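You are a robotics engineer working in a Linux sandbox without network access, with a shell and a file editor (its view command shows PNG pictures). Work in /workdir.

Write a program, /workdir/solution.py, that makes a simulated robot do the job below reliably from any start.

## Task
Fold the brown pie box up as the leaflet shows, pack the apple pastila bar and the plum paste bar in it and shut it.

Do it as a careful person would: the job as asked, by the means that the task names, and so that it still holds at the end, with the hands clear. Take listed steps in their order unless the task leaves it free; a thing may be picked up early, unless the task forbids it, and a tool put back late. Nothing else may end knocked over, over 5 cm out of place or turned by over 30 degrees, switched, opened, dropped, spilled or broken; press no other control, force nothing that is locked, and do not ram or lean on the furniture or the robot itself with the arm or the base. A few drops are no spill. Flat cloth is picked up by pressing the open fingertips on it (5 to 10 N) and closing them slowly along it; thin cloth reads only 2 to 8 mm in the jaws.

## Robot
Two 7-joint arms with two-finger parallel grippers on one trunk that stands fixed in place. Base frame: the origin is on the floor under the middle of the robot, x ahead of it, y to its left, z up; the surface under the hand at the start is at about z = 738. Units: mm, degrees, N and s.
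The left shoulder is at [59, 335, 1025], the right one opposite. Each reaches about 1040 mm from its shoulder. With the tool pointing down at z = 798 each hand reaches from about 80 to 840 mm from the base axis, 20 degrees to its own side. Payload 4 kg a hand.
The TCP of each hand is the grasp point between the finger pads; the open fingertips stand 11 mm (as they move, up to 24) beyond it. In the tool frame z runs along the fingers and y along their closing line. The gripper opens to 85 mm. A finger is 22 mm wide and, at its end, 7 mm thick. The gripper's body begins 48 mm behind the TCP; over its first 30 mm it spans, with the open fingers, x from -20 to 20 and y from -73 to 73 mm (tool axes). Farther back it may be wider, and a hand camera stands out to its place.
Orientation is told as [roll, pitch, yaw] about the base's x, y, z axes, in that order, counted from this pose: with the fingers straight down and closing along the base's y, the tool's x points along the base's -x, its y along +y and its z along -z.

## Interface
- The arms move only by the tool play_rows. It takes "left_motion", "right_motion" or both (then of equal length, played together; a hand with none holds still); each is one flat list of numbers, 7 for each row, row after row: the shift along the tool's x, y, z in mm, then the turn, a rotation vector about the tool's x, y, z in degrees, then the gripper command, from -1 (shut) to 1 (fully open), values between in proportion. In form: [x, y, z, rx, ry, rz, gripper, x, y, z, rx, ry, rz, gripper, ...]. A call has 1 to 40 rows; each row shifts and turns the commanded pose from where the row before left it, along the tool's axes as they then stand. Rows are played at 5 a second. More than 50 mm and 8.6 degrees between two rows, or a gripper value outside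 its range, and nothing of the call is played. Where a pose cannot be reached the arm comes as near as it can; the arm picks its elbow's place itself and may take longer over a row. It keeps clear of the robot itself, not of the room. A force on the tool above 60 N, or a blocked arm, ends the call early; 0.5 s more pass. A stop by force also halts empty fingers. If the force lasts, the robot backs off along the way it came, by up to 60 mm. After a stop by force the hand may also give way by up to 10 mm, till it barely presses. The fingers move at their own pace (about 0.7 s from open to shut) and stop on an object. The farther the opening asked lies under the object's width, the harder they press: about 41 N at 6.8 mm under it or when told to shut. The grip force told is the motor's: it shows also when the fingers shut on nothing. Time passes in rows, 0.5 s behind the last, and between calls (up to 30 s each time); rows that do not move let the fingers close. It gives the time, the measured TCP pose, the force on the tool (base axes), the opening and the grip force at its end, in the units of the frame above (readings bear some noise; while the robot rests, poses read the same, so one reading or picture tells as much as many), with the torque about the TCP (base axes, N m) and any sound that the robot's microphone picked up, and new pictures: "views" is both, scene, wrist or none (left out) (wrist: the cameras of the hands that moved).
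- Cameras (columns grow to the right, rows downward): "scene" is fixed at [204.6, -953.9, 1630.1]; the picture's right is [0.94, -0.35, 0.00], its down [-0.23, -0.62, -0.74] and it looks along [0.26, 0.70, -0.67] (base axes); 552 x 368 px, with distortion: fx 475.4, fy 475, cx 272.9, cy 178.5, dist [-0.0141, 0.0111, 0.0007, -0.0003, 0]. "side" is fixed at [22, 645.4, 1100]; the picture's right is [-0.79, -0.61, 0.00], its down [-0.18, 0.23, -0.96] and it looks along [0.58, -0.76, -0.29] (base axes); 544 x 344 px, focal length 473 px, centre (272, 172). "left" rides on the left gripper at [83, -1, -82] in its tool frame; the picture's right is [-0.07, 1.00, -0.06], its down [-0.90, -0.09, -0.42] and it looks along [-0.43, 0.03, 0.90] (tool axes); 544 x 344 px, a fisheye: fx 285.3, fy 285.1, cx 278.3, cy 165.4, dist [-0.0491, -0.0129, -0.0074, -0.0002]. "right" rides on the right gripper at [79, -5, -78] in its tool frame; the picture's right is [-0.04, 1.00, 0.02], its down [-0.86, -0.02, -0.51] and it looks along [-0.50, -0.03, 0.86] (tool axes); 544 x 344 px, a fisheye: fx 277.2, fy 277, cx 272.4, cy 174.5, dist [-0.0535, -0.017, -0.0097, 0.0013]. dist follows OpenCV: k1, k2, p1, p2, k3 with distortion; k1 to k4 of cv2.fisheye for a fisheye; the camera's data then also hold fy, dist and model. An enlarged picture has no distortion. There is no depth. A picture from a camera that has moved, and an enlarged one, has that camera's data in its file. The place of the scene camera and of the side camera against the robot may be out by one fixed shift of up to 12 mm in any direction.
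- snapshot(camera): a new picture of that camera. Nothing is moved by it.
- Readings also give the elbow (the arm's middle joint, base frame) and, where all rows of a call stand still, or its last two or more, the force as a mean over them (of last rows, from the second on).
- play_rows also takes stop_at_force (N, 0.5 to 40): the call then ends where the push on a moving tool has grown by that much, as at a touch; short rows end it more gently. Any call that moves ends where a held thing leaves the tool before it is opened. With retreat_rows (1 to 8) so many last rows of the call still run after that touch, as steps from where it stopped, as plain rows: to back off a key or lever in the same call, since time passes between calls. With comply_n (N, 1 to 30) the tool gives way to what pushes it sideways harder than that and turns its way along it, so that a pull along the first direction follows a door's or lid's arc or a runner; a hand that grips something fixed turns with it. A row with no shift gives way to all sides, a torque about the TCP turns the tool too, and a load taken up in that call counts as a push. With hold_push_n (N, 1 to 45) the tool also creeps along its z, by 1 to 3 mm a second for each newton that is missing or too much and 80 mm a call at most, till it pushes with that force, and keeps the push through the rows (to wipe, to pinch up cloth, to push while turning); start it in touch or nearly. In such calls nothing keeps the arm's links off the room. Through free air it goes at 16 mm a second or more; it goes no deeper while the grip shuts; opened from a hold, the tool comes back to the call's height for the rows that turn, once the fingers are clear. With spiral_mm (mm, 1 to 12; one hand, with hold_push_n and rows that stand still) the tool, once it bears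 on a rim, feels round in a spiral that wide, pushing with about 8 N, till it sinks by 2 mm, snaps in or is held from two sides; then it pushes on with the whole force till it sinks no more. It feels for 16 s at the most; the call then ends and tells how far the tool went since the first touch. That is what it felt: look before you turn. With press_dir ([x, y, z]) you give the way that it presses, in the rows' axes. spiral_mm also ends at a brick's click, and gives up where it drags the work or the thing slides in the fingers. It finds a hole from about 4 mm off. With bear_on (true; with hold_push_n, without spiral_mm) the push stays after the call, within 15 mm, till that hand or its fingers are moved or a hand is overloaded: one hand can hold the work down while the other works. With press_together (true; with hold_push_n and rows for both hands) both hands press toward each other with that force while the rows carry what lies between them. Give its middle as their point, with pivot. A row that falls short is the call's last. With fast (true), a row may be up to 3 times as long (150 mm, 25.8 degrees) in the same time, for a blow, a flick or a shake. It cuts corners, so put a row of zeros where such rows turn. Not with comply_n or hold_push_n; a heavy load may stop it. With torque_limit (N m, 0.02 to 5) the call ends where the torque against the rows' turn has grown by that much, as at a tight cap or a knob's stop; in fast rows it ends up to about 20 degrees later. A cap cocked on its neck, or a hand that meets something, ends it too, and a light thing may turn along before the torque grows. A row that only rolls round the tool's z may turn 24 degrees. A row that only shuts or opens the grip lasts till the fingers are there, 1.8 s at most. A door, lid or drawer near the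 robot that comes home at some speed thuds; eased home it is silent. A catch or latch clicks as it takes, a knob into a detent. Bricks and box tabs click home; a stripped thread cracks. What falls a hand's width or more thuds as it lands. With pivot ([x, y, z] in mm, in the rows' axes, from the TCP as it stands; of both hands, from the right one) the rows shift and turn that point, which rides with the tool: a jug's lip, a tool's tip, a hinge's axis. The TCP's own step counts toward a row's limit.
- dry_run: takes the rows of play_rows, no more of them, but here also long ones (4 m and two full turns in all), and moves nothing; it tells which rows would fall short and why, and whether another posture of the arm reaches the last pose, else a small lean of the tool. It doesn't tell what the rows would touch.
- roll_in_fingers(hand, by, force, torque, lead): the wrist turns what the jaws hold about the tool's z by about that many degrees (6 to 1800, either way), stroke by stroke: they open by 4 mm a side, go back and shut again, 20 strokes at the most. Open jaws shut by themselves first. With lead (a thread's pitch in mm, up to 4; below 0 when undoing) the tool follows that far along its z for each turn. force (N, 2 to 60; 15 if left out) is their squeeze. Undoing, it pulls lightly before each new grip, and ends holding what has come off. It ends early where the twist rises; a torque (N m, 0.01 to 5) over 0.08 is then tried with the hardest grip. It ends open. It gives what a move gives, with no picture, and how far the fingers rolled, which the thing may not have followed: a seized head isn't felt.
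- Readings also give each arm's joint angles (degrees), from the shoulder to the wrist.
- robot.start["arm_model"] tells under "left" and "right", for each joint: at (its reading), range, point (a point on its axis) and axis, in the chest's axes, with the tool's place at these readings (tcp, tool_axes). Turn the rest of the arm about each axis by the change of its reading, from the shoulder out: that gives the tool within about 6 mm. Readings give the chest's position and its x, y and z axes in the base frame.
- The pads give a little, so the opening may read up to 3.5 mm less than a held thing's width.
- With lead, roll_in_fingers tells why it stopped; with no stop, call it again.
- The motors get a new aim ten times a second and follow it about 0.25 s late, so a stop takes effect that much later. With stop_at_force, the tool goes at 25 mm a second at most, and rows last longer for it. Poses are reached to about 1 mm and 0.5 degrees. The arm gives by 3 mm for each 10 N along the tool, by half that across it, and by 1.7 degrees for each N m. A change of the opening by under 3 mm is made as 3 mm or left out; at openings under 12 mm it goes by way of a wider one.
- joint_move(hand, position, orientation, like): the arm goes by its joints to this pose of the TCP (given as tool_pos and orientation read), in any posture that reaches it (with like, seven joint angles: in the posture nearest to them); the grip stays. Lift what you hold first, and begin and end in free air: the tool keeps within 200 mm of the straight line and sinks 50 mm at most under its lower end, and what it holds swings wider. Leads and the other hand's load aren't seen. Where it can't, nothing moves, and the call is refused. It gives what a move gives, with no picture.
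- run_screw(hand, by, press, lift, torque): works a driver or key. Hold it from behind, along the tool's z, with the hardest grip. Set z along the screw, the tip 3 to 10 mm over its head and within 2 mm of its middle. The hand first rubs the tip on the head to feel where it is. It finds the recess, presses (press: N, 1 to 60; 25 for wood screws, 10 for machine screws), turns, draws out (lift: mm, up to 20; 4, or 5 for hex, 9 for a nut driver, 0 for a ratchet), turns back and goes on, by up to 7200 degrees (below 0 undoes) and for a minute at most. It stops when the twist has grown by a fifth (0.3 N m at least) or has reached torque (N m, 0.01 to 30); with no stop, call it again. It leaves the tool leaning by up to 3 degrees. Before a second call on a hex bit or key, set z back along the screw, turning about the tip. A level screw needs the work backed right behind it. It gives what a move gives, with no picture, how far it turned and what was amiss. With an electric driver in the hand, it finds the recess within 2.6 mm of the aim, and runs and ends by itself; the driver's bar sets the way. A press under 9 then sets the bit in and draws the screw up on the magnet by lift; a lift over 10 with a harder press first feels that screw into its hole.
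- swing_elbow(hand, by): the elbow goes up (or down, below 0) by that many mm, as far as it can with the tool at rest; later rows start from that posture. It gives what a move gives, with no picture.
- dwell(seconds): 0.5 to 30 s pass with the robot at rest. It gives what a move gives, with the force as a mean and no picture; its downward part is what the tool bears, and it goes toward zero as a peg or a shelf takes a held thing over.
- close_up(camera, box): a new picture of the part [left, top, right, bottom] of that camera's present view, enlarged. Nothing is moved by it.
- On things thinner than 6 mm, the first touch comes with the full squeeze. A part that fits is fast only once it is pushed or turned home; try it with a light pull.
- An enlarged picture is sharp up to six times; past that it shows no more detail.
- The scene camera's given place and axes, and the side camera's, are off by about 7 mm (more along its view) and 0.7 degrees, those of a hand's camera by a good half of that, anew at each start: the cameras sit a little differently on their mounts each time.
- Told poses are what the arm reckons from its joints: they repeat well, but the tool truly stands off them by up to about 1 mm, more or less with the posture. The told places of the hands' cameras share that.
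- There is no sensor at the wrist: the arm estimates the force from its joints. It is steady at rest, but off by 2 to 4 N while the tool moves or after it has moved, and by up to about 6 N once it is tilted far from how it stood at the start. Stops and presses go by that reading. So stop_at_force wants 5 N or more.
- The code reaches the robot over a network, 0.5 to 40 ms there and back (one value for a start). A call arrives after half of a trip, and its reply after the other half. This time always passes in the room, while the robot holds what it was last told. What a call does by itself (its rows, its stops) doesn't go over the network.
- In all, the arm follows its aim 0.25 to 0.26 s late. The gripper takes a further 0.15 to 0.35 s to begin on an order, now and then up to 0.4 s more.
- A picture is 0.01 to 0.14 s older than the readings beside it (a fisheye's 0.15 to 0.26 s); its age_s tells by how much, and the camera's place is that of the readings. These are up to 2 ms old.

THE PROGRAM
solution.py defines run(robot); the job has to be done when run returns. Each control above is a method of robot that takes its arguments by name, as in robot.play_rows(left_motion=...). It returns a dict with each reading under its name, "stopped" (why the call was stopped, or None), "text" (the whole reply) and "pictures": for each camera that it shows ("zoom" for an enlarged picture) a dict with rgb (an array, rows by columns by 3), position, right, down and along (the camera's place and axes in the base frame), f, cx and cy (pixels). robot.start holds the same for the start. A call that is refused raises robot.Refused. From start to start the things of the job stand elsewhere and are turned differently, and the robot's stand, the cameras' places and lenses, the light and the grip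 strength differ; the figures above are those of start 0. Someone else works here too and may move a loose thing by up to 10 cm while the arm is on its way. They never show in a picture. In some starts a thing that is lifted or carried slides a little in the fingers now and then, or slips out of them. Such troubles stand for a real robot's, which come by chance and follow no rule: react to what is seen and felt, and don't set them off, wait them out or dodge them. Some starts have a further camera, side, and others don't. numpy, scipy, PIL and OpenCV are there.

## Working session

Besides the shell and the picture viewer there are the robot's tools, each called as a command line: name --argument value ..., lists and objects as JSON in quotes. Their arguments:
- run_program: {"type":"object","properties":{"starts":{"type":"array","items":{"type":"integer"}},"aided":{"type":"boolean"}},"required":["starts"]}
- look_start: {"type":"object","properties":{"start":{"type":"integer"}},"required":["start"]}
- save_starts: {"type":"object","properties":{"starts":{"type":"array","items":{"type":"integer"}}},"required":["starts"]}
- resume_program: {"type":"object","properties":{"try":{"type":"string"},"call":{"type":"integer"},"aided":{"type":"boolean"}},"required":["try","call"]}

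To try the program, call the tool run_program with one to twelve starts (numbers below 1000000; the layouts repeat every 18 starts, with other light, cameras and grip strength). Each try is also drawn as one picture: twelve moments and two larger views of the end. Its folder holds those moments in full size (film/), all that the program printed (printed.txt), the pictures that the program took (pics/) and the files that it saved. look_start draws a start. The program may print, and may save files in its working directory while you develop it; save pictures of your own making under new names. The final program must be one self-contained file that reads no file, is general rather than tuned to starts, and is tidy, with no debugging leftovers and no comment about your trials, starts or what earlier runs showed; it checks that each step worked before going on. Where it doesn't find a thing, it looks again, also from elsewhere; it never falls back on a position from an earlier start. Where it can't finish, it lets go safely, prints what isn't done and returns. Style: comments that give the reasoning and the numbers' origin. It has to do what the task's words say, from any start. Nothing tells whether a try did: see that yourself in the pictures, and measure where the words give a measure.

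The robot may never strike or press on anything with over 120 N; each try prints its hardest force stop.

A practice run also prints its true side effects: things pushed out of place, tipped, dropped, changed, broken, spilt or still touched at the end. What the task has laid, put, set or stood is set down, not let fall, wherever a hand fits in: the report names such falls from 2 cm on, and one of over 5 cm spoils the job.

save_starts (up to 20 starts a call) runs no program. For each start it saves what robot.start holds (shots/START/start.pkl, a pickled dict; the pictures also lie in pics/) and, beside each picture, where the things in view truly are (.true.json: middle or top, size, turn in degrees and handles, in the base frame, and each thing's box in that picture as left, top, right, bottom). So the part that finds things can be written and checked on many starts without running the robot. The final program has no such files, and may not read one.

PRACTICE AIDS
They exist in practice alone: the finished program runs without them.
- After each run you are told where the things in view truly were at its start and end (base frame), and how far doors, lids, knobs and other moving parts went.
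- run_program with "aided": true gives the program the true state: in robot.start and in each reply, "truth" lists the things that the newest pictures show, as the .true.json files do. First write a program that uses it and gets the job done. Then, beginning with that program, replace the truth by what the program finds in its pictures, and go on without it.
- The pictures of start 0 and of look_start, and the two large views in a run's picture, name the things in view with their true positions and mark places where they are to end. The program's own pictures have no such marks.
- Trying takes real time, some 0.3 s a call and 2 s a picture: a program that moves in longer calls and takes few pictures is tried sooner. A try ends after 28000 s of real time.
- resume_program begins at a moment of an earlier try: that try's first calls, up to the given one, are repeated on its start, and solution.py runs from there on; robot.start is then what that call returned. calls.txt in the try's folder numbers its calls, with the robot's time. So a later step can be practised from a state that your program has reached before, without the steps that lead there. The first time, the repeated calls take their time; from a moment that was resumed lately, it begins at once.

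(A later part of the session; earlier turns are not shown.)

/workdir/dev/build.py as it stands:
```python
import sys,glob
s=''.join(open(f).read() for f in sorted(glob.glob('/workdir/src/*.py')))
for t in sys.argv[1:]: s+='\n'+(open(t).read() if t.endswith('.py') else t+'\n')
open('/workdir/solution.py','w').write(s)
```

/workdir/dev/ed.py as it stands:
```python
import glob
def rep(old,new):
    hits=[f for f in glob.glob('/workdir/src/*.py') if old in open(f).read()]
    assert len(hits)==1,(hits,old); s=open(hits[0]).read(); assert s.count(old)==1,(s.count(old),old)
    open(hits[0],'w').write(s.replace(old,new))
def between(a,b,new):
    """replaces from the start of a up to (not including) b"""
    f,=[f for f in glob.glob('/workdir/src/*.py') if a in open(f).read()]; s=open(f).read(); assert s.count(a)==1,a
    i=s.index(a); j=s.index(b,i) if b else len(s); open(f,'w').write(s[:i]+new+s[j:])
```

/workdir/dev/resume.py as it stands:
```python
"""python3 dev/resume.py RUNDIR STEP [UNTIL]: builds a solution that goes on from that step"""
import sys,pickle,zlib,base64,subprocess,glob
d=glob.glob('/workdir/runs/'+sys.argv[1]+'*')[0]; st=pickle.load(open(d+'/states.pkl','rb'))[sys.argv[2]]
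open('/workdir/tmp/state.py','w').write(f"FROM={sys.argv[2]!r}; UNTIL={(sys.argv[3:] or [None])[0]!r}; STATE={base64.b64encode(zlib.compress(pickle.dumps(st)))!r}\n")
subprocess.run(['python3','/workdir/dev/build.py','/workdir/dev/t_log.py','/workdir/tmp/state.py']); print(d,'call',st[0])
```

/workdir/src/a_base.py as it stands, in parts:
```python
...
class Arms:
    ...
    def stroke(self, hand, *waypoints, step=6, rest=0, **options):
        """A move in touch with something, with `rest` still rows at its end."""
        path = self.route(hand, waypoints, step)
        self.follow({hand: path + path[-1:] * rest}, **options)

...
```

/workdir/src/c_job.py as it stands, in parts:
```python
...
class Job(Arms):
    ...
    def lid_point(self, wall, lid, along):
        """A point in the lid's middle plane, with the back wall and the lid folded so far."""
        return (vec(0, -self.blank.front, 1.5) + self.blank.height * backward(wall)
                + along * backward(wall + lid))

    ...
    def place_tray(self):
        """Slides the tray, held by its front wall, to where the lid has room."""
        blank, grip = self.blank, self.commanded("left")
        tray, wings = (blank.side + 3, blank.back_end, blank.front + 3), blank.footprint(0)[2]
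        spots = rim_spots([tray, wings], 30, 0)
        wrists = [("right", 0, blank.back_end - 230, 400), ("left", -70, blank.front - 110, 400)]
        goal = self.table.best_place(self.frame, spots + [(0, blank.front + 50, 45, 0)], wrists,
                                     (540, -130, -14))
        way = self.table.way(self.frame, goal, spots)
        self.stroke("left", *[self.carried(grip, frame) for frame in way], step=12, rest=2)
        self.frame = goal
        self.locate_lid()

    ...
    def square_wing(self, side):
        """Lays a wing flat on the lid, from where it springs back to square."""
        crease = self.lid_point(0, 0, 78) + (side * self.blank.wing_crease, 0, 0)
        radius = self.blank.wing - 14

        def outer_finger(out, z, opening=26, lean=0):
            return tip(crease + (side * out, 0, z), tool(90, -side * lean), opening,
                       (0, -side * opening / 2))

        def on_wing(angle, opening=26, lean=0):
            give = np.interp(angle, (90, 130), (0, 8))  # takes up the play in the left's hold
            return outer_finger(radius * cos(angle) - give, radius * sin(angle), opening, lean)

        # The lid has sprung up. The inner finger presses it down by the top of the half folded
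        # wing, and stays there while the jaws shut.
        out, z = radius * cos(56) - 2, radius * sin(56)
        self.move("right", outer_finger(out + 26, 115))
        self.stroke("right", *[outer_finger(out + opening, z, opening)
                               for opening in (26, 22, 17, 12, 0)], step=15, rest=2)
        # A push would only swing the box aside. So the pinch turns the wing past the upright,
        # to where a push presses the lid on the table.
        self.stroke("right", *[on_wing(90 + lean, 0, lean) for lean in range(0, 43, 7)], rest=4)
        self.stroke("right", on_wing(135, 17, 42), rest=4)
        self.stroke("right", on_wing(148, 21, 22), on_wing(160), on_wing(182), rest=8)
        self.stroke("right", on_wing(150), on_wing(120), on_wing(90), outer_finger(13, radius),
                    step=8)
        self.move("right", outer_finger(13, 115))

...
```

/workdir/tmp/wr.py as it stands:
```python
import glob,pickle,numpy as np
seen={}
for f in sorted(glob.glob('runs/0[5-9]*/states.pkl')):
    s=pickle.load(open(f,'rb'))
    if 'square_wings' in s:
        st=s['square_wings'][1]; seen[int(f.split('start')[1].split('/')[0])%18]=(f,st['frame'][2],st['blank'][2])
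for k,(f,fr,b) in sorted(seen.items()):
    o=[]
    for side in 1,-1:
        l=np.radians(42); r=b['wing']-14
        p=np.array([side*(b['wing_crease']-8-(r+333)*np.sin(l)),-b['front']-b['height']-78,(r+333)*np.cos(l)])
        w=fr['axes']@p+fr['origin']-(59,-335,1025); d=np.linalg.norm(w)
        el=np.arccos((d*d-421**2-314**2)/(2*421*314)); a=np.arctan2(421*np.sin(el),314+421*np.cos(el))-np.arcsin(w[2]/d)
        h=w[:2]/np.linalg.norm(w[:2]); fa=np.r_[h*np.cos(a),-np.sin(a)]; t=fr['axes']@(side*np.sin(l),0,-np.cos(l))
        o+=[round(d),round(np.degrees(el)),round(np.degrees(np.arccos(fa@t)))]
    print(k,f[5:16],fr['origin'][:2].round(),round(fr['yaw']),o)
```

resume_program --try "093_start109" --call 169 --aided true

```text
start 109: the program ran to its end; ended at 622 s after 15 calls; force stops 0; side effects: pie box front is still touched; pie box inner is still touched; picture: runs/096_start109/film.png
truly, at the start (base frame, mm): brown pie box middle [605.0, -243.0, 743.0], turned 147.0 degrees; apple pastila bar middle [727.0, 136.0, 762.0], turned -122.0 degrees; brown pie box inside top [604.0, -245.0, 744.0], turned 147.0 degrees; plum paste bar middle [769.0, 92.0, 762.0], turned -124.0 degrees; brown pie box right back ear middle [467.0, -280.0, 743.0], turned to 0.0 degrees (shut 90.0, open 0.0); brown pie box right side middle [526.0, -191.0, 743.0], turned to -0.0 degrees (shut 90.0, open 0.0); brown pie box back wall middle [547.0, -333.0, 743.0], turned to -0.0 degrees (shut 90.0, open 0.0); brown pie box right lid wing middle [418.0, -374.0, 743.0], turned to 0.0 degrees (shut 90.0, open 0.0); brown pie box lid middle [491.0, -418.0, 743.0], turned to 0.0 degrees (shut 90.0, open 0.0); brown pie box right front ear middle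 [584.0, -103.0, 743.0], turned to -0.0 degrees (shut 90.0, open 0.0); brown pie box left back ear middle [627.0, -385.0, 743.0], turned to 0.0 degrees (shut 90.0, open 0.0); brown pie box left side middle [685.0, -296.0, 743.0], turned to -0.0 degrees (shut 90.0, open 0.0); brown pie box front wall middle [664.0, -154.0, 743.0], turned to -0.0 degrees (shut 90.0, open 0.0); brown pie box left lid wing middle [560.0, -467.0, 743.0], turned to 0.0 degrees (shut 90.0, open 0.0); brown pie box wall top middle [680.0, -131.0, 743.0], turned to -0.0 degrees (shut 90.0, open 0.0); brown pie box lid flap middle [437.0, -499.0, 743.0], turned to 0.0 degrees (shut 90.0, open 0.0)
truly, at the end (base frame, mm): brown pie box middle [558.0, -128.0, 743.0], turned 172.0 degrees; apple pastila bar middle [727.0, 136.0, 762.0], turned -122.0 degrees; brown pie box inside top [558.0, -130.0, 745.0], turned 172.0 degrees; plum paste bar middle [769.0, 92.0, 762.0], turned -124.0 degrees; brown pie box right front ear middle [526.0, -44.0, 768.0], turned to 89.6 degrees (shut 90.0, open 0.0); brown pie box wall top middle [569.0, -50.0, 793.0], turned to 94.0 degrees (shut 90.0, open 0.0); brown pie box front wall middle [569.0, -46.0, 769.0], turned to 89.5 degrees (shut 90.0, open 0.0); brown pie box inner wall middle [569.0, -53.0, 768.0], turned to 86.5 degrees (shut 90.0, open 0.0); brown pie box left front ear middle [612.0, -56.0, 768.0], turned to 89.6 degrees (shut 90.0, open 0.0); brown pie box right side middle [488.0, -119.0, 768.0], turned to 89.8 degrees (shut 90.0, open 0.0); brown pie box left side middle [629.0, -137.0, 768.0], turned to 89.8 degrees (shut 90.0, open 0.0); brown pie box right back ear middle [505.0, -202.0, 768.0], turned to 87.1 degrees (shut 90.0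, open 0.0); brown pie box right lid wing middle [466.0, -329.0, 762.0], turned to 94.9 degrees (shut 90.0, open 0.0); brown pie box left back ear middle [590.0, -213.0, 768.0], turned to 87.1 degrees (shut 90.0, open 0.0); brown pie box lid middle [531.0, -335.0, 744.0], turned to -0.7 degrees (shut 90.0, open 0.0); brown pie box lid flap middle [519.0, -423.0, 760.0], turned to 53.8 degrees (shut 90.0, open 0.0)
truly, parts that move: brown pie box right back ear turns from 90 (shut) to 0 (open) degrees: 0 at the start, 0 to 87.1 on the way, 87.1 at the end; brown pie box right side turns from 90 (shut) to 0 (open) degrees: -0 at the start, -0 to 89.9 on the way, 89.8 at the end; brown pie box back wall turns from 90 (shut) to 0 (open) degrees: -0 at the start, -0 to 2.8 on the way, 0.7 at the end; brown pie box right lid wing turns from 90 (shut) to 0 (open) degrees: 0 at the start, 0 to 172 on the way, 94.9 at the end; brown pie box lid turns from 90 (shut) to 0 (open) degrees: 0 at the start, -2 to 0.2 on the way, -0.7 at the end; brown pie box right front ear turns from 90 (shut) to 0 (open) degrees: -0 at the start, -0 to 89.6 on the way, 89.6 at the end; brown pie box left back ear turns from 90 (shut) to 0 (open) degrees: 0 at the start, 0 to 87.1 on the way, 87.1 at the end; brown pie box left side turns from 90 (shut) to 0 (open) degrees: -0 at the start, -0 to 89.9 on the way, 89.8 at the end
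ns90 fs90 nfe90 ffe90 nbe87 fbe87 fw90 wt94 iw86 nw95 fwg86 flap54; DONE
```

```bash
cd /workdir && cut -c1-190 runs/096_start109/log.txt
```

```text
== square_wings
170 square_wing+16 | r p[92 -211 117] e[-1 -0 1] F[-3 1 0] g26.8/0 | ns=90 fs=90 nfe=90 nbe=87 fbe=87 fw=90 wt=94 iw=86 bw=3 lid=-2 nw=55 fwg=56 flap=54
171 square_wing+17 | r p[80 -210 28] e[-0 0 3] F[-3 2 5] g6.4/21 | bw=0 lid=0 fwg=73 brown[3 1 3 0 0]
172 square_wing+21 | r p[41 -213 23] e[1 -2 1] F[1 1 1] g3.2/17 | fwg=132 brown[-1 1 3 -2 0]
173 square_wing+22 | r p[33 -211 17] e[0 -1 2] F[0 1 2] g18.0/2 |
174 square_wing+23 | r p[19 -211 5] e[1 -0 5] F[-2 0 8] g26.8/0 | fwg=172 brown[-2 -1 3 -3 0]
175 square_wing+24 | r p[66 -211 28] e[-1 -0 -1] F[-1 1 -1] g26.4/0 | fwg=95 brown[1 0 3 -1 0]
176 square_wing+26 | r p[67 -211 116] e[1 -0 -1] F[-1 1 -2] g26.4/0 |
177 square_wing+16 | r p[-93 -211 117] e[-0 -0 0] F[-2 2 -1] g26.4/0 |
178 square_wing+17 | r p[-79 -210 29] e[1 0 5] F[-2 2 10] g6.4/21 | nw=68
179 square_wing+21 | r p[-40 -211 24] e[-0 -0 2] F[-1 1 5] g3.2/17 | nw=132 brown[3 2 3 0 0]
180 square_wing+22 | r p[-32 -211 18] e[1 -0 3] F[-3 2 8] g18.0/2 | nw=136 fwg=86
181 square_wing+23 | r p[-19 -210 6] e[-1 0 6] F[-5 3 13] g27.6/3 | nw=172
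182 square_wing+24 | r p[-66 -211 29] e[0 -0 -0] F[-1 2 -0] g26.4/0 | nw=95
183 square_wing+26 | r p[-66 -211 116] e[1 -0 -0] F[-2 2 -0] g26.4/0 |
184 look_down+2 | r p[-36 -203 171] e[-0 -0 0] F[-2 2 -2] g85.2/0 | ffe=90 brown[1 0 3 -1 0]
```

```bash
cd /workdir
sed -i 's/np.radians(42)/np.radians(30)/' tmp/wr.py; python3 tmp/wr.py | awk '$1==6||$1==8||$1==15||$1==5'; grep -n "def best_place" -A 32 src/b_vision.py
PYTHONPATH=dev python3 - <<'E'
from ed import *
rep('range(0, 43, 7)], rest=4)','range(0, 22, 7)], rest=4)')
rep('on_wing(135, 17, 42), rest=4)','on_wing(118, 20, 21), rest=4)')
rep('on_wing(148, 21, 22), on_wing(160)','on_wing(135, 20, 21), on_wing(148, 20, 21), on_wing(160)')
rep('(90, 130), (0, 8)','(90, 111), (0, 10)')
E
python3 dev/resume.py 093_start109 square_wings square_wings
```

```text
5 068_start41 [603.  21.] -4 [451, 106, 12, 659, 53, 91]
6 071_start42 [ 498. -227.] -24 [249, 144, 30, 481, 100, 64]
8 071_start44 [ 516. -206.] -14 [301, 134, 23, 529, 89, 69]
15 071_start51 [ 507. -175.] -11 [291, 136, 23, 532, 88, 70]
409:    def best_place(self, frame, spots, wrists, ideal):
410-        """The frame near `ideal` that leaves room on the table and keeps the wrists in reach.
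411-
412-        A spot is (X, Y, the room it wants around it, the room it wants to the table's edge);
413-        a wrist is (hand, X, Y, Z).
414-        """
415-        shifts = np.mgrid[-200:201:5, -300:301:5, :1].reshape(3, -1).T
416-        origins = (frame.origin + shifts)[:, None]
417-        spots = np.array(spots, float)
418-        places = []
419-        for yaw in range(-40, 21, 2):
420-            points = origins + (spots[:, :3] * (1, 1, 0)) @ about_z(yaw).T
421-            lack = [spots[:, 2] - self.clearance(points), spots[:, 3] - self.margin(points)]
422-            for hand, *wrist in wrists:
423-                # The elbow's range lets the wrist stand 245 to 733 mm from the shoulder.
424-                span = np.linalg.norm(origins + about_z(yaw) @ wrist - SHOULDER[hand], axis=2)
425-                lack += [(span - 695) / 2, (span - 720) * 4, (275 - span) / 2, (255 - span) * 4]
426-            cost = (sum(np.maximum(part.max(1), 0) ** 2 for part in lack)
427-                    + ((origins[:, 0, :2] - ideal[:2]) ** 2).sum(1) / 20 ** 2
428-                    + ((yaw - ideal[2]) / 4) ** 2)
429-            places.append((cost.min(), Frame(*origins[cost.argmin(), 0], yaw)))
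430-        return min(places, key=lambda place: place[0])[1]
431-
432-    def way(self, start, goal, spots):
433-        """Frames from start to goal, turning early, evenly or late: whichever has most room."""
434-        shift, yaw = goal.origin - start.origin, goal.yaw - start.yaw
435-        parts = steps(0, 1, 2 + int(np.linalg.norm(shift) / 5 + abs(yaw) / 1.5))
436-        early, evenly, late = (0, 0.6), (0, 1), (0.4, 1)
437-        ways = [[Frame(*(start.origin + shift * np.interp(k, shifting, (0, 1))),
438-                       start.yaw + yaw * np.interp(k, turning, (0, 1))) for k in parts]
439-                for shifting, turning in ((evenly, evenly), (early, late), (late, early))]
440-        points = np.array(spots, float)[:, :3] * (1, 1, 0)
441-        return min(ways, key=lambda way: sum(
/workdir/runs/093_start109 call 169
```

resume_program --try "093_start109" --call 169 --aided true

```text
start 109: the program ran to its end; ended at 619 s after 15 calls; force stops 0; side effects: pie box front is still touched; pie box inner is still touched; picture: runs/097_start109/film.png
truly, at the start (base frame, mm): brown pie box middle [605.0, -243.0, 743.0], turned 147.0 degrees; apple pastila bar middle [727.0, 136.0, 762.0], turned -122.0 degrees; brown pie box inside top [604.0, -245.0, 744.0], turned 147.0 degrees; plum paste bar middle [769.0, 92.0, 762.0], turned -124.0 degrees; brown pie box right back ear middle [467.0, -280.0, 743.0], turned to 0.0 degrees (shut 90.0, open 0.0); brown pie box right side middle [526.0, -191.0, 743.0], turned to -0.0 degrees (shut 90.0, open 0.0); brown pie box back wall middle [547.0, -333.0, 743.0], turned to -0.0 degrees (shut 90.0, open 0.0); brown pie box right lid wing middle [418.0, -374.0, 743.0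], turned to 0.0 degrees (shut 90.0, open 0.0); brown pie box lid middle [491.0, -418.0, 743.0], turned to 0.0 degrees (shut 90.0, open 0.0); brown pie box right front ear middle [584.0, -103.0, 743.0], turned to -0.0 degrees (shut 90.0, open 0.0); brown pie box left back ear middle [627.0, -385.0, 743.0], turned to 0.0 degrees (shut 90.0, open 0.0); brown pie box left side middle [685.0, -296.0, 743.0], turned to -0.0 degrees (shut 90.0, open 0.0); brown pie box front wall middle [664.0, -154.0, 743.0], turned to -0.0 degrees (shut 90.0, open 0.0); brown pie box left lid wing middle [560.0, -467.0, 743.0], turned to 0.0 degrees (shut 90.0, open 0.0); brown pie box wall top middle [680.0, -131.0, 743.0], turned to -0.0 degrees (shut 90.0, open 0.0); brown pie box lid flap middle [437.0, -499.0, 743.0], turned to 0.0 degrees (shut 90.0, open 0.0)
truly, at the end (base frame, mm): brown pie box middle [559.0, -128.0, 743.0], turned 172.0 degrees; apple pastila bar middle [727.0, 136.0, 762.0], turned -122.0 degrees; brown pie box inside top [558.0, -130.0, 745.0], turned 172.0 degrees; plum paste bar middle [769.0, 92.0, 762.0], turned -124.0 degrees; brown pie box right front ear middle [526.0, -44.0, 768.0], turned to 89.6 degrees (shut 90.0, open 0.0); brown pie box wall top middle [569.0, -50.0, 793.0], turned to 94.0 degrees (shut 90.0, open 0.0); brown pie box front wall middle [569.0, -46.0, 769.0], turned to 89.5 degrees (shut 90.0, open 0.0); brown pie box inner wall middle [569.0, -53.0, 768.0], turned to 86.5 degrees (shut 90.0, open 0.0); brown pie box left front ear middle [612.0, -56.0, 768.0], turned to 89.6 degrees (shut 90.0, open 0.0); brown pie box right side middle [488.0, -119.0, 768.0], turned to 89.8 degrees (shut 90.0, open 0.0); brown pie box left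 side middle [629.0, -137.0, 768.0], turned to 89.8 degrees (shut 90.0, open 0.0); brown pie box right lid wing middle [466.0, -329.0, 762.0], turned to 94.8 degrees (shut 90.0, open 0.0); brown pie box right back ear middle [505.0, -202.0, 768.0], turned to 87.1 degrees (shut 90.0, open 0.0); brown pie box left back ear middle [590.0, -213.0, 768.0], turned to 87.1 degrees (shut 90.0, open 0.0); brown pie box lid middle [531.0, -335.0, 744.0], turned to -0.7 degrees (shut 90.0, open 0.0); brown pie box left lid wing middle [594.0, -346.0, 762.0], turned to 94.6 degrees (shut 90.0, open 0.0)
truly, parts that move: brown pie box right back ear turns from 90 (shut) to 0 (open) degrees: 0 at the start, 0 to 87.1 on the way, 87.1 at the end; brown pie box right side turns from 90 (shut) to 0 (open) degrees: -0 at the start, -0 to 89.9 on the way, 89.8 at the end; brown pie box back wall turns from 90 (shut) to 0 (open) degrees: -0 at the start, -0 to 2.8 on the way, 0.9 at the end; brown pie box right lid wing turns from 90 (shut) to 0 (open) degrees: 0 at the start, 0 to 172 on the way, 94.8 at the end; brown pie box lid turns from 90 (shut) to 0 (open) degrees: 0 at the start, -2 to 0 on the way, -0.7 at the end; brown pie box right front ear turns from 90 (shut) to 0 (open) degrees: -0 at the start, -0 to 89.6 on the way, 89.6 at the end; brown pie box left back ear turns from 90 (shut) to 0 (open) degrees: 0 at the start, 0 to 87.1 on the way, 87.1 at the end; brown pie box left side turns from 90 (shut) to 0 (open) degrees: -0 at the start, -0 to 89.9 on the way, 89.8 at the end
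ns90 fs90 nfe90 ffe90 nbe87 fbe87 fw90 wt94 iw86 nw95 fwg95 flap54; DONE
```

```bash
cd /workdir && cut -c1-190 runs/097_start109/log.txt | head -30
```

```text
== square_wings
170 square_wing+16 | r p[92 -211 117] e[-1 -0 1] F[-3 1 0] g26.8/0 | ns=90 fs=90 nfe=90 nbe=87 fbe=87 fw=90 wt=94 iw=86 bw=3 lid=-2 nw=55 fwg=56 flap=54
171 square_wing+17 | r p[80 -210 28] e[-0 0 3] F[-2 2 6] g6.4/21 | bw=0 lid=0 fwg=73 brown[3 2 3 0 0]
172 square_wing+21 | r p[48 -213 27] e[2 -2 0] F[2 -0 -0] g3.2/17 | fwg=111 brown[-2 -0 3 -2 0]
173 square_wing+22 | r p[35 -211 24] e[1 -1 2] F[2 1 1] g20.8/2 |
174 square_wing+23 | r p[18 -210 6] e[2 0 5] F[-0 2 8] g26.8/1 | fwg=172
175 square_wing+24 | r p[66 -211 28] e[-1 -0 -1] F[-2 1 -1] g26.0/0 | fwg=95 brown[1 0 3 -1 0]
176 square_wing+26 | r p[66 -211 116] e[-1 -0 -0] F[-2 2 -0] g26.0/0 |
177 square_wing+16 | r p[-93 -210 116] e[0 0 -0] F[-1 0 -1] g26.0/0 |
178 square_wing+17 | r p[-78 -210 29] e[2 1 5] F[-3 1 9] g6.0/21 | nw=70
179 square_wing+21 | r p[-48 -210 29] e[-1 0 2] F[-5 2 4] g3.2/18 | nw=111 brown[4 2 3 1 0]
180 square_wing+22 | r p[-35 -210 23] e[-0 1 1] F[-3 2 2] g20.8/2 | nw=113
181 square_wing+23 | r p[-15 -210 6] e[1 1 5] F[-2 1 10] g26.8/1 | nw=172
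182 square_wing+24 | r p[-65 -210 30] e[1 0 1] F[-1 2 -1] g26.0/0 | nw=95 brown[2 0 3 -1 0]
183 square_wing+26 | r p[-66 -210 117] e[1 0 0] F[-1 1 -0] g26.0/0 |
184 look_down+2 | r p[-36 -203 170] e[-0 -0 0] F[-2 2 -2] g85.2/0 | ffe=90
```

```bash
cd /workdir
PYTHONPATH=dev python3 - <<'E'
from ed import *
between('        # A push would only swing','        self.stroke("right", on_wing(150)','''        # A level push would only swing the box aside. So the pinch turns the wing past the
        # upright, to where the outer finger alone can go on, pressing the lid on the table.
        self.stroke("right", *[on_wing(90 + lean, 0, lean) for lean in range(0, 29, 7)], rest=4)
        self.stroke("right", on_wing(123, 20, 28), rest=4)
        self.stroke("right", on_wing(135, 20, 28), on_wing(148, 20, 21), on_wing(160),
                    on_wing(182), rest=8)
''')
rep('(90, 111), (0, 10)','(90, 118), (0, 10)')
rep('''        wrists = [("right", 0, blank.back_end - 230, 400), ("left", -70, blank.front - 110, 400)]
''','''        wrists = [("right", 0, blank.back_end - 230, 400), ("left", -70, blank.front - 110, 400),
                  ("right", *self.lid_point(0, 0, 78) + (blank.wing_crease - 180, 0, 315))]
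''')
E
python3 dev/build.py dev/t_log.py
```

```text
(no output)
```

run_program --starts '[109,117,38,45,46,42]' --aided true

```text
start 109: the program ran to its end; ended at 807 s after 252 calls; force stops 0; side effects: none; picture: runs/098_start109/film.png
truly, at the start (base frame, mm): brown pie box middle [605.0, -243.0, 743.0], turned 147.0 degrees; apple pastila bar middle [727.0, 136.0, 762.0], turned -122.0 degrees; brown pie box inside top [604.0, -245.0, 744.0], turned 147.0 degrees; plum paste bar middle [769.0, 92.0, 762.0], turned -124.0 degrees; brown pie box right back ear middle [467.0, -280.0, 743.0], turned to 0.0 degrees (shut 90.0, open 0.0); brown pie box right side middle [526.0, -191.0, 743.0], turned to -0.0 degrees (shut 90.0, open 0.0); brown pie box back wall middle [547.0, -333.0, 743.0], turned to -0.0 degrees (shut 90.0, open 0.0); brown pie box right lid wing middle [418.0, -374.0, 743.0], turned to 0.0 degrees (shut 90.0, open 0.0); brown pie box lid middle [491.0, -418.0, 743.0], turned to 0.0 degrees (shut 90.0, open 0.0); brown pie box right front ear middle [584.0, -103.0, 743.0], turned to -0.0 degrees (shut 90.0, open 0.0); brown pie box left back ear middle [627.0, -385.0, 743.0], turned to 0.0 degrees (shut 90.0, open 0.0); brown pie box left side middle [685.0, -296.0, 743.0], turned to -0.0 degrees (shut 90.0, open 0.0); brown pie box front wall middle [664.0, -154.0, 743.0], turned to -0.0 degrees (shut 90.0, open 0.0); brown pie box left lid wing middle [560.0, -467.0, 743.0], turned to 0.0 degrees (shut 90.0, open 0.0); brown pie box wall top middle [680.0, -131.0, 743.0], turned to -0.0 degrees (shut 90.0, open 0.0); brown pie box lid flap middle [437.0, -499.0, 743.0], turned to 0.0 degrees (shut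 90.0, open 0.0)
truly, at the end (base frame, mm): brown pie box middle [561.0, -122.0, 743.0], turned 172.0 degrees; apple pastila bar middle [567.0, -78.0, 755.0], turned 172.0 degrees; brown pie box inside top [561.0, -124.0, 744.0], turned 172.0 degrees; plum paste bar middle [558.0, -141.0, 755.0], turned 172.0 degrees; brown pie box right back ear middle [508.0, -194.0, 768.0], turned to 89.4 degrees (shut 90.0, open 0.0); brown pie box back wall middle [550.0, -205.0, 768.0], turned to 87.5 degrees (shut 90.0, open 0.0); brown pie box left back ear middle [593.0, -206.0, 768.0], turned to 89.4 degrees (shut 90.0, open 0.0); orange t-shirt middle [646.0, -748.0, 773.0], its own corners (two of the hem, then the upper outer ends) [[647.0, -827.0, 743.0], [642.0, -755.0, 743.0], [747.0, -703.0, 743.0], [567.0, -799.0, 743.0]], the middle of its top edge [672.0, -665.0, 746.0], 21% lying open; brown pie box lid middle [560.0, -129.0, 791.0], turned to 93.3 degrees (shut 90.0, open 0.0); brown pie box right lid wing middle [496.0, -118.0, 773.0], turned to 94.6 degrees (shut 90.0, open 0.0)
truly, parts that move: brown pie box right back ear turns from 90 (shut) to 0 (open) degrees: 0 at the start, -78.9 to 150.5 on the way, 89.4 at the end; brown pie box right side turns from 90 (shut) to 0 (open) degrees: -0 at the start, -0 to 161.4 on the way, 89.6 at the end; brown pie box back wall turns from 90 (shut) to 0 (open) degrees: -0 at the start, -1.9 to 90.5 on the way, 87.5 at the end; brown pie box right lid wing turns from 90 (shut) to 0 (open) degrees: 0 at the start, -0.5 to 172 on the way, 94.6 at the end; brown pie box lid turns from 90 (shut) to 0 (open) degrees: 0 at the start, -1.7 to 93.3 on the way, 93.3 at the end; brown pie box right front ear turns from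 90 (shut) to 0 (open) degrees: -0 at the start, -78.9 to 149.8 on the way, 89.5 at the end; brown pie box left back ear turns from 90 (shut) to 0 (open) degrees: 0 at the start, -77.3 to 150.5 on the way, 89.4 at the end; brown pie box left side turns from 90 (shut) to 0 (open) degrees: -0 at the start, -0 to 160.8 on the way, 89.6 at the end
gap -0.9; WLH[142 165 50]; @[579 -237 -13]; ns88 fs86 nfe-40 ffe-37 nbe-40 fbe-37; nfe87 ffe87 nbe88 fbe87; fw31 wt8 iw26; fw90 wt59 iw120; fs90 wt92 iw88; @[557 -128 -8]; bw34 nw56 fwg56 flap54; bw1 nw95 fwg95; bw41 lid6; bw88 lid93 flap86; DONE

start 117: the program ran to its end; ended at 796 s after 251 calls; force stops 0; side effects: none; picture: runs/098_start117/film.png
truly, at the start (base frame, mm): brown pie box middle [623.0, -236.0, 747.0], turned 172.0 degrees; apple pastila bar middle [591.0, 150.0, 764.0], turned 125.0 degrees; brown pie box inside top [623.0, -237.0, 748.0], turned 172.0 degrees; plum paste bar middle [558.0, 79.0, 764.0], turned -57.0 degrees; sweets board middle [577.0, 118.0, 751.0], turned 48.0 degrees; brown pie box right side middle [519.0, -221.0, 747.0], turned to -0.0 degrees (shut 90.0, open 0.0); brown pie box right back ear middle [505.0, -315.0, 747.0], turned to 0.0 degrees (shut 90.0, open 0.0); brown pie box back wall middle [610.0, -331.0, 747.0], turned to -0.0 degrees (shut 90.0, open 0.0); brown pie box right front ear middle [533.0, -122.0, 747.0], turned to -0.0 degrees (shut 90.0, open 0.0); brown pie box right lid wing middle [502.0, -410.0, 747.0], turned to 0.0 degrees (shut 90.0, open 0.0); brown pie box front wall middle [637.0, -140.0, 747.0], turned to -0.0 degrees (shut 90.0, open 0.0); brown pie box lid middle [597.0, -421.0, 747.0], turned to 0.0 degrees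 (shut 90.0, open 0.0); brown pie box wall top middle [641.0, -113.0, 747.0], turned to -0.0 degrees (shut 90.0, open 0.0); brown pie box left side middle [728.0, -251.0, 747.0], turned to -0.0 degrees (shut 90.0, open 0.0); brown pie box left back ear middle [715.0, -345.0, 747.0], turned to 0.0 degrees (shut 90.0, open 0.0); brown pie box inner wall middle [645.0, -87.0, 747.0], turned to 0.0 degrees (shut 90.0, open 0.0)
truly, at the end (base frame, mm): brown pie box middle [559.0, -158.0, 747.0], turned 166.0 degrees; apple pastila bar middle [571.0, -127.0, 759.0], turned 167.0 degrees; brown pie box inside top [559.0, -160.0, 748.0], turned 166.0 degrees; plum paste bar middle [555.0, -184.0, 759.0], turned -13.0 degrees; brown pie box right back ear middle [490.0, -212.0, 771.0], turned to 89.4 degrees (shut 90.0, open 0.0); brown pie box back wall middle [542.0, -229.0, 771.0], turned to 87.4 degrees (shut 90.0, open 0.0); brown pie box left back ear middle [596.0, -238.0, 771.0], turned to 89.4 degrees (shut 90.0, open 0.0); orange t-shirt middle [645.0, -697.0, 777.0], its own corners (two of the hem, then the upper outer ends) [[652.0, -776.0, 747.0], [641.0, -704.0, 746.0], [742.0, -645.0, 746.0], [570.0, -754.0, 746.0]], the middle of its top edge [665.0, -612.0, 750.0], 21% lying open; sweets board middle [577.0, 118.0, 751.0], turned 48.0 degrees; brown pie box lid middle [558.0, -165.0, 794.0], turned to 93.3 degrees (shut 90.0, open 0.0); brown pie box right lid wing middle [485.0, -145.0, 776.0], turned to 94.6 degrees (shut 90.0, open 0.0); brown pie box right side middle [480.0, -139.0, 771.0], turned to 89.8 degrees (shut 90.0, open 0.0); brown pie box left lid wing middle [632.0, -180.0, 776.0], turned to 94.6 degrees (shut 90.0, open 0.0); brown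 pie box left side middle [639.0, -178.0, 771.0], turned to 89.8 degrees (shut 90.0, open 0.0)
truly, parts that move: brown pie box right side turns from 90 (shut) to 0 (open) degrees: -0 at the start, -0 to 161.2 on the way, 89.8 at the end; brown pie box right back ear turns from 90 (shut) to 0 (open) degrees: 0 at the start, -78.9 to 150.3 on the way, 89.4 at the end; brown pie box back wall turns from 90 (shut) to 0 (open) degrees: -0 at the start, -1.2 to 90.5 on the way, 87.4 at the end; brown pie box right front ear turns from 90 (shut) to 0 (open) degrees: -0 at the start, -78.9 to 149.9 on the way, 89.6 at the end; brown pie box right lid wing turns from 90 (shut) to 0 (open) degrees: 0 at the start, -0.3 to 172 on the way, 94.6 at the end; brown pie box front wall turns from 90 (shut) to 0 (open) degrees: -0 at the start, -2 to 90.5 on the way, 89.4 at the end; brown pie box lid turns from 90 (shut) to 0 (open) degrees: 0 at the start, -3.3 to 93.3 on the way, 93.3 at the end; brown pie box wall top turns from 90 (shut) to 0 (open) degrees: -0 at the start, -0.3 to 96.9 on the way, 92.3 at the end
gap -2.8; WLH[162 143 48]; @[541 -218 -10]; ns87 fs86 nfe-39 ffe-36 nbe-39 fbe-36; nfe87 ffe87 nbe87 fbe87; fw31 wt16 iw20; fs89 fw90 wt72 iw108; wt94 iw86; @[559 -161 -13]; bw33 nw56 fwg56 flap54; bw4 nw95 fwg95; bw42 lid7; bw87 lid93 flap86; DONE

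start 38: the program ran to its end; ended at 806 s after 251 calls; force stops 0; side effects: none; picture: runs/098_start38/film.png
truly, at the start (base frame, mm): brown pie box middle [652.0, -208.0, 747.0], turned 160.0 degrees; apple pastila bar middle [515.0, 112.0, 765.0], turned -18.0 degrees; brown pie box inside top [652.0, -209.0, 748.0], turned 160.0 degrees; plum paste bar middle [530.0, 178.0, 765.0], turned -5.0 degrees; sweets board middle [515.0, 156.0, 751.0], turned -107.0 degrees; brown pie box right back ear middle [520.0, -262.0, 747.0], turned to 0.0 degrees (shut 90.0, open 0.0); brown pie box right side middle [553.0, -171.0, 747.0], turned to -0.0 degrees (shut 90.0, open 0.0); brown pie box right lid wing middle [496.0, -360.0, 747.0], turned to 0.0 degrees (shut 90.0, open 0.0); brown pie box back wall middle [618.0, -301.0, 747.0], turned to -0.0 degrees (shut 90.0, open 0.0); brown pie box right front ear middle [586.0, -80.0, 747.0], turned to -0.0 degrees (shut 90.0, open 0.0); brown pie box lid middle [586.0, -390.0, 747.0], turned to -0.0 degrees (shut 90.0, open 0.0); brown pie box front wall middle [686.0, -114.0, 747.0], turned to -0.0 degrees (shut 90.0, open 0.0); brown pie box inner wall middle [708.0, -55.0, 747.0], turned to -0.0 degrees (shut 90.0, open 0.0); brown pie box wall top middle [697.0, -84.0, 747.0], turned to -0.0 degrees (shut 90.0, open 0.0); brown pie box left back ear middle [719.0, -335.0, 747.0], turned to 0.0 degrees (shut 90.0, open 0.0); brown pie box left side middle [752.0, -244.0, 747.0], turned to -0.0 degrees (shut 90.0, open 0.0)
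truly, at the end (base frame, mm): brown pie box middle [565.0, -117.0, 747.0], turned 173.0 degrees; apple pastila bar middle [571.0, -86.0, 759.0], turned -8.0 degrees; brown pie box inside top [565.0, -119.0, 748.0], turned 173.0 degrees; plum paste bar middle [561.0, -145.0, 759.0], turned -7.0 degrees; sweets board middle [515.0, 156.0, 751.0], turned -107.0 degrees; orange t-shirt middle [680.0, -653.0, 777.0], its own corners (two of the hem, then the upper outer ends) [[690.0, -732.0, 747.0], [676.0, -661.0, 746.0], [774.0, -597.0, 746.0], [607.0, -714.0, 746.0]], the middle of its top edge [696.0, -568.0, 750.0], 21% lying open; brown pie box right back ear middle [509.0, -178.0, 775.0], turned to 89.5 degrees (shut 90.0, open 0.0); brown pie box back wall middle [556.0, -188.0, 775.0], turned to 87.9 degrees (shut 90.0, open 0.0); brown pie box left back ear middle [604.0, -190.0, 775.0], turned to 89.5 degrees (shut 90.0, open 0.0); brown pie box lid middle [564.0, -124.0, 802.0], turned to 93.3 degrees (shut 90.0, open 0.0); brown pie box right lid wing middle [494.0, -112.0, 780.0], turned to 95.5 degrees (shut 90.0, open 0.0)
truly, parts that move: brown pie box right back ear turns from 90 (shut) to 0 (open) degrees: 0 at the start, -78.9 to 150.1 on the way, 89.5 at the end; brown pie box right side turns from 90 (shut) to 0 (open) degrees: -0 at the start, -0 to 161.8 on the way, 89.7 at the end; brown pie box right lid wing turns from 90 (shut) to 0 (open) degrees: 0 at the start, -0.9 to 172 on the way, 95.5 at the end; brown pie box back wall turns from 90 (shut) to 0 (open) degrees: -0 at the start, -1.6 to 90.5 on the way, 87.9 at the end; brown pie box right front ear turns from 90 (shut) to 0 (open) degrees: -0 at the start, -78.9 to 149.4 on the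 way, 89.6 at the end; brown pie box lid turns from 90 (shut) to 0 (open) degrees: -0 at the start, -1.7 to 93.3 on the way, 93.3 at the end; brown pie box front wall turns from 90 (shut) to 0 (open) degrees: -0 at the start, -1.1 to 90.5 on the way, 89.5 at the end; brown pie box inner wall turns from 90 (shut) to 0 (open) degrees: -0 at the start, -0 to 132.1 on the way, 88.6 at the end
gap -1.8; WLH[155 142 57]; @[568 -218 -11]; ns88 fs87 nfe-40 ffe-39 nbe-40 fbe-38; nfe87 ffe88 nbe87 fbe87; fw31 iw38; nfe90 fw90 wt56 iw122; wt93 iw87; @[564 -125 -7]; bw34 nw56 fwg56 flap54; bw2 nw96 fwg96; bw42 lid8; bw88 lid93 flap86; DONE

start 45: the program ran to its end; ended at 804 s after 252 calls; force stops 0; side effects: none; picture: runs/098_start45/film.png
truly, at the start (base frame, mm): brown pie box middle [623.0, -236.0, 747.0], turned 172.0 degrees; apple pastila bar middle [591.0, 150.0, 764.0], turned 125.0 degrees; brown pie box inside top [623.0, -237.0, 748.0], turned 172.0 degrees; plum paste bar middle [558.0, 79.0, 764.0], turned -57.0 degrees; sweets board middle [577.0, 118.0, 751.0], turned 48.0 degrees; brown pie box right side middle [519.0, -221.0, 747.0], turned to -0.0 degrees (shut 90.0, open 0.0); brown pie box right front ear middle [533.0, -122.0, 747.0], turned to -0.0 degrees (shut 90.0, open 0.0); brown pie box right back ear middle [505.0, -315.0, 747.0], turned to 0.0 degrees (shut 90.0, open 0.0); brown pie box inner wall middle [645.0, -87.0, 747.0], turned to 0.0 degrees (shut 90.0, open 0.0); brown pie box wall top middle [641.0, -113.0, 747.0], turned to -0.0 degrees (shut 90.0, open 0.0); brown pie box front wall middle [637.0, -140.0, 747.0], turned to -0.0 degrees (shut 90.0, open 0.0); brown pie box back wall middle [610.0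, -331.0, 747.0], turned to -0.0 degrees (shut 90.0, open 0.0); brown pie box right lid wing middle [502.0, -410.0, 747.0], turned to 0.0 degrees (shut 90.0, open 0.0); brown pie box lid middle [597.0, -421.0, 747.0], turned to 0.0 degrees (shut 90.0, open 0.0)
truly, at the end (base frame, mm): brown pie box middle [553.0, -164.0, 747.0], turned 168.0 degrees; apple pastila bar middle [561.0, -131.0, 759.0], turned 169.0 degrees; brown pie box inside top [552.0, -165.0, 748.0], turned 168.0 degrees; plum paste bar middle [547.0, -190.0, 759.0], turned -11.0 degrees; brown pie box right back ear middle [485.0, -220.0, 771.0], turned to 89.4 degrees (shut 90.0, open 0.0); brown pie box back wall middle [538.0, -235.0, 771.0], turned to 87.4 degrees (shut 90.0, open 0.0); brown pie box left back ear middle [593.0, -242.0, 771.0], turned to 89.4 degrees (shut 90.0, open 0.0); orange t-shirt middle [645.0, -697.0, 777.0], its own corners (two of the hem, then the upper outer ends) [[652.0, -776.0, 747.0], [641.0, -704.0, 746.0], [742.0, -645.0, 746.0], [570.0, -754.0, 746.0]], the middle of its top edge [665.0, -612.0, 750.0], 21% lying open; brown pie box lid middle [551.0, -171.0, 793.0], turned to 93.5 degrees (shut 90.0, open 0.0); sweets board middle [577.0, 118.0, 751.0], turned 48.0 degrees; brown pie box right lid wing middle [478.0, -153.0, 775.0], turned to 94.7 degrees (shut 90.0, open 0.0); brown pie box right side middle [473.0, -147.0, 771.0], turned to 89.9 degrees (shut 90.0, open 0.0); brown pie box left lid wing middle [626.0, -183.0, 775.0], turned to 95.0 degrees (shut 90.0, open 0.0); brown pie box left side middle [633.0, -180.0, 771.0], turned to 89.8 degrees (shut 90.0, open 0.0)
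truly, parts that move: brown pie box right side turns from 90 (shut) to 0 (open) degrees: -0 at the start, -0 to 161.5 on the way, 89.9 at the end; brown pie box right front ear turns from 90 (shut) to 0 (open) degrees: -0 at the start, -78.9 to 149.8 on the way, 89.6 at the end; brown pie box right back ear turns from 90 (shut) to 0 (open) degrees: 0 at the start, -78.9 to 150.4 on the way, 89.4 at the end; brown pie box inner wall turns from 90 (shut) to 0 (open) degrees: 0 at the start, 0 to 109.7 on the way, 86.9 at the end; brown pie box wall top turns from 90 (shut) to 0 (open) degrees: -0 at the start, -0.2 to 97.1 on the way, 92.3 at the end; brown pie box front wall turns from 90 (shut) to 0 (open) degrees: -0 at the start, -0.8 to 90.5 on the way, 89.4 at the end; brown pie box back wall turns from 90 (shut) to 0 (open) degrees: -0 at the start, -1.1 to 90.5 on the way, 87.4 at the end; brown pie box right lid wing turns from 90 (shut) to 0 (open) degrees: 0 at the start, -0.4 to 172 on the way, 94.7 at the end
gap -0.9; WLH[163 144 48]; @[549 -217 -11]; ns88 fs86 nfe-40 ffe-36 nbe-40 fbe-36; nfe87 ffe87 nbe87 fbe87; fw31 wt14 iw21; fs89 fw90 wt70 iw110; wt95 iw86; @[554 -168 -12]; bw33 nw56 fwg56 flap54; bw4 nw95 fwg95; bw43 lid7; bw87 lid94 flap86; DONE

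start 46: the program ran to its end; ended at 482 s after 142 calls; force stops 0; side effects: pie box front is still touched; pie box inner is still touched; pie box roll is still touched; picture: runs/098_start46/film.png
truly, at the start (base frame, mm): brown pie box middle [566.0, -242.0, 739.0], turned -169.0 degrees; apple pastila bar middle [437.0, 100.0, 756.0], turned 84.0 degrees; brown pie box inside top [566.0, -244.0, 740.0], turned -169.0 degrees; plum paste bar middle [523.0, 112.0, 756.0], turned 97.0 degrees; brown pie box right side middle [457.0, -264.0, 739.0], turned to -0.0 degrees (shut 90.0, open 0.0); brown pie box right back ear middle [477.0, -365.0, 739.0], turned to 0.0 degrees (shut 90.0, open 0.0); brown pie box right front ear middle [437.0, -161.0, 739.0], turned to -0.0 degrees (shut 90.0, open 0.0); brown pie box back wall middle [586.0, -346.0, 739.0], turned to -0.0 degrees (shut 90.0, open 0.0); brown pie box front wall middle [545.0, -139.0, 739.0], turned to -0.0 degrees (shut 90.0, open 0.0); sweets board middle [486.0, 105.0, 743.0], turned 173.0 degrees; brown pie box wall top middle [539.0, -107.0, 739.0], turned to -0.0 degrees (shut 90.0, open 0.0); brown pie box inner wall middle [533.0, -76.0, 739.0], turned to 0.0 degrees (shut 90.0, open 0.0); brown pie box left side middle [675.0, -221.0, 739.0], turned to -0.0 degrees (shut 90.0, open 0.0); brown pie box right lid wing middle [508.0, -467.0, 739.0], turned to 0.0 degrees (shut 90.0, open 0.0); brown pie box lid middle [605.0, -445.0, 739.0], turned to 0.0 degrees (shut 90.0, open 0.0); brown pie box left back ear middle [694.0, -322.0, 739.0], turned to 0.0 degrees (shut 90.0, open 0.0)
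truly, at the end (base frame, mm): brown pie box middle [534.0, -223.0, 739.0], turned 161.0 degrees; apple pastila bar middle [437.0, 100.0, 756.0], turned 84.0 degrees; brown pie box inside top [534.0, -225.0, 740.0], turned 161.0 degrees; plum paste bar middle [523.0, 112.0, 756.0], turned 97.0 degrees; brown pie box right front ear middle [509.0, -137.0, 768.0], turned to 90.0 degrees (shut 90.0, open 0.0); brown pie box left front ear middle [607.0, -170.0, 768.0], turned to 90.0 degrees (shut 90.0, open 0.0); brown pie box wall top middle [558.0, -153.0, 798.0], turned to 54.1 degrees (shut 90.0, open 0.0); brown pie box inner wall middle [556.0, -158.0, 772.0], turned to 121.0 degrees (shut 90.0, open 0.0); brown pie box front wall middle [559.0, -150.0, 768.0], turned to 90.4 degrees (shut 90.0, open 0.0); brown pie box right side middle [456.0, -196.0, 768.0], turned to 88.7 degrees (shut 90.0, open 0.0); brown pie box left side middle [613.0, -250.0, 768.0], turned to 88.5 degrees (shut 90.0, open 0.0); brown pie box right back ear middle [460.0, -277.0, 768.0], turned to 86.8 degrees (shut 90.0, open 0.0); brown pie box left back ear middle [561.0, -312.0, 768.0], turned to 86.6 degrees (shut 90.0, open 0.0); brown pie box back wall middle [501.0, -323.0, 739.0], turned to 0.0 degrees (shut 90.0, open 0.0); sweets board middle [486.0, 105.0, 743.0], turned 173.0 degrees; pie box leaflet middle [878.0, -204.0, 870.0], turned -91.0 degrees
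truly, parts that move: brown pie box right side turns from 90 (shut) to 0 (open) degrees: -0 at the start, -0 to 161.7 on the way, 88.7 at the end; brown pie box right back ear turns from 90 (shut) to 0 (open) degrees: 0 at the start, -78.9 to 150.3 on the way, 86.8 at the end; brown pie box right front ear turns from 90 (shut) to 0 (open) degrees: -0 at the start, -78.9 to 149.3 on the way, 90 at the end; brown pie box back wall turns from 90 (shut) to 0 (open) degrees: -0 at the start, -1.2 to 0.3 on the way, 0 at the end; brown pie box front wall turns from 90 (shut) to 0 (open) degrees: -0 at the start, -0.2 to 90.5 on the way, 90.4 at the end; brown pie box wall top turns from 90 (shut) to 0 (open) degrees: -0 at the start, -0.2 to 59.5 on the way, 54.1 at the end; brown pie box inner wall turns from 90 (shut) to 0 (open) degrees: 0 at the start, 0 to 131.3 on the way, 121 at the end; brown pie box left side turns from 90 (shut) to 0 (open) degrees: -0 at the start, -0 to 161.3 on the way, 88.5 at the end
WLH[164 154 58]; @[555 -216 -9]; ns88 fs87 nfe-40 ffe-38 nbe-40 fbe-38; nfe87 ffe88 nbe87 fbe87; fw30 wt6 iw33; nfe90 fw90 wt56 iw122; FAILED lock_tabs call 142: the inner wall's tabs haven't clicked home

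start 42: the program ran to its end; ended at 791 s after 244 calls; force stops 0; side effects: none; picture: runs/098_start42/film.png
truly, at the start (base frame, mm): brown pie box middle [443.0, -267.0, 739.0], turned 167.0 degrees; apple pastila bar middle [410.0, 18.0, 756.0], turned -79.0 degrees; brown pie box inside top [443.0, -269.0, 740.0], turned 167.0 degrees; plum paste bar middle [493.0, 55.0, 756.0], turned -77.0 degrees; brown pie box left lid wing middle [486.0, -502.0, 739.0], turned to 0.0 degrees (shut 90.0, open 0.0); sweets board middle [450.0, 27.0, 743.0], turned 3.0 degrees; brown pie box left back ear middle [521.0, -396.0, 739.0], turned to 0.0 degrees (shut 90.0, open 0.0); pie box leaflet middle [701.0, -343.0, 870.0], turned -105.0 degrees; brown pie box lid middle [396.0, -478.0, 739.0], turned to 0.0 degrees (shut 90.0, open 0.0); brown pie box back wall middle [419.0, -375.0, 739.0], turned to -0.0 degrees (shut 90.0, open 0.0); brown pie box lid flap middle [374.0, -576.0, 739.0], turned to 0.0 degrees (shut 90.0, open 0.0); brown pie box inner wall middle [481.0, -99.0, 739.0], turned to -0.0 degrees (shut 90.0, open 0.0); brown pie box wall top middle [474.0, -129.0, 739.0], turned to -0.0 degrees (shut 90.0, open 0.0); brown pie box left side middle [545.0, -289.0, 739.0], turned to -0.0 degrees (shut 90.0, open 0.0); brown pie box right lid wing middle [305.0, -461.0, 739.0], turned to 0.0 degrees (shut 90.0, open 0.0); brown pie box front wall middle [468.0, -159.0, 739.0], turned to -0.0 degrees (shut 90.0, open 0.0)
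truly, at the end (base frame, mm): brown pie box middle [474.0, -229.0, 739.0], turned 166.0 degrees; apple pastila bar middle [484.0, -188.0, 751.0], turned -13.0 degrees; brown pie box inside top [474.0, -231.0, 740.0], turned 166.0 degrees; plum paste bar middle [470.0, -248.0, 751.0], turned -13.0 degrees; brown pie box back wall middle [454.0, -311.0, 766.0], turned to 87.7 degrees (shut 90.0, open 0.0); brown pie box left back ear middle [501.0, -318.0, 766.0], turned to 89.5 degrees (shut 90.0, open 0.0); brown pie box right back ear middle [409.0, -296.0, 766.0], turned to 89.5 degrees (shut 90.0, open 0.0); brown pie box lid middle [472.0, -236.0, 792.0], turned to 92.8 degrees (shut 90.0, open 0.0); brown pie box left lid wing middle [541.0, -249.0, 771.0], turned to 95.3 degrees (shut 90.0, open 0.0); pie box leaflet middle [703.0, -343.0, 870.0], turned -105.0 degrees; brown pie box right lid wing middle [405.0, -216.0, 771.0], turned to 95.2 degrees (shut 90.0, open 0.0); brown pie box left side middle [549.0, -247.0, 766.0], turned to 89.7 degrees (shut 90.0, open 0.0); brown pie box right side middle [399.0, -211.0, 766.0], turned to 89.7 degrees (shut 90.0, open 0.0); orange t-shirt middle [441.0, -793.0, 769.0], its own corners (two of the hem, then the upper outer ends) [[438.0, -872.0, 739.0], [436.0, -799.0, 739.0], [543.0, -753.0, 738.0], [359.0, -840.0, 738.0]], the middle of its top edge [471.0, -712.0, 742.0], 21% lying open; brown pie box wall top middle [493.0, -151.0, 793.0], turned to 89.3 degrees (shut 90.0, open 0.0); brown pie box lid flap middle [491.0, -159.0, 769.0], turned to 87.0 degrees (shut 90.0, open 0.0)
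truly, parts that move: brown pie box left lid wing turns from 90 (shut) to 0 (open) degrees: 0 at the start, 0 to 172 on the way, 95.3 at the end; brown pie box left back ear turns from 90 (shut) to 0 (open) degrees: 0 at the start, -78.4 to 149.6 on the way, 89.5 at the end; brown pie box lid turns from 90 (shut) to 0 (open) degrees: 0 at the start, -1.8 to 92.8 on the way, 92.8 at the end; brown pie box back wall turns from 90 (shut) to 0 (open) degrees: -0 at the start, -2.4 to 90.5 on the way, 87.7 at the end; brown pie box lid flap turns from 90 (shut) to 0 (open) degrees: 0 at the start, -1.5 to 105.2 on the way, 87 at the end; brown pie box inner wall turns from 90 (shut) to 0 (open) degrees: -0 at the start, -0 to 128.2 on the way, 90 at the end; brown pie box wall top turns from 90 (shut) to 0 (open) degrees: -0 at the start, -0.2 to 94.3 on the way, 89.3 at the end; brown pie box left side turns from 90 (shut) to 0 (open) degrees: -0 at the start, -0 to 161.1 on the way, 89.7 at the end
gap -0.4; WLH[154 168 55]; @[450 -279 -22]; ns87 fs87 nfe-39 ffe-38 nbe-39 fbe-38; nfe88 ffe87 nbe88 fbe87; fw31 iw38; fw90 wt58 iw122; wt93 iw88; @[472 -236 -14]; bw84 nw56 fwg56 flap54; bw0 nw95 fwg96; wt89 bw39 lid6; bw88 lid93 flap87; DONE
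```

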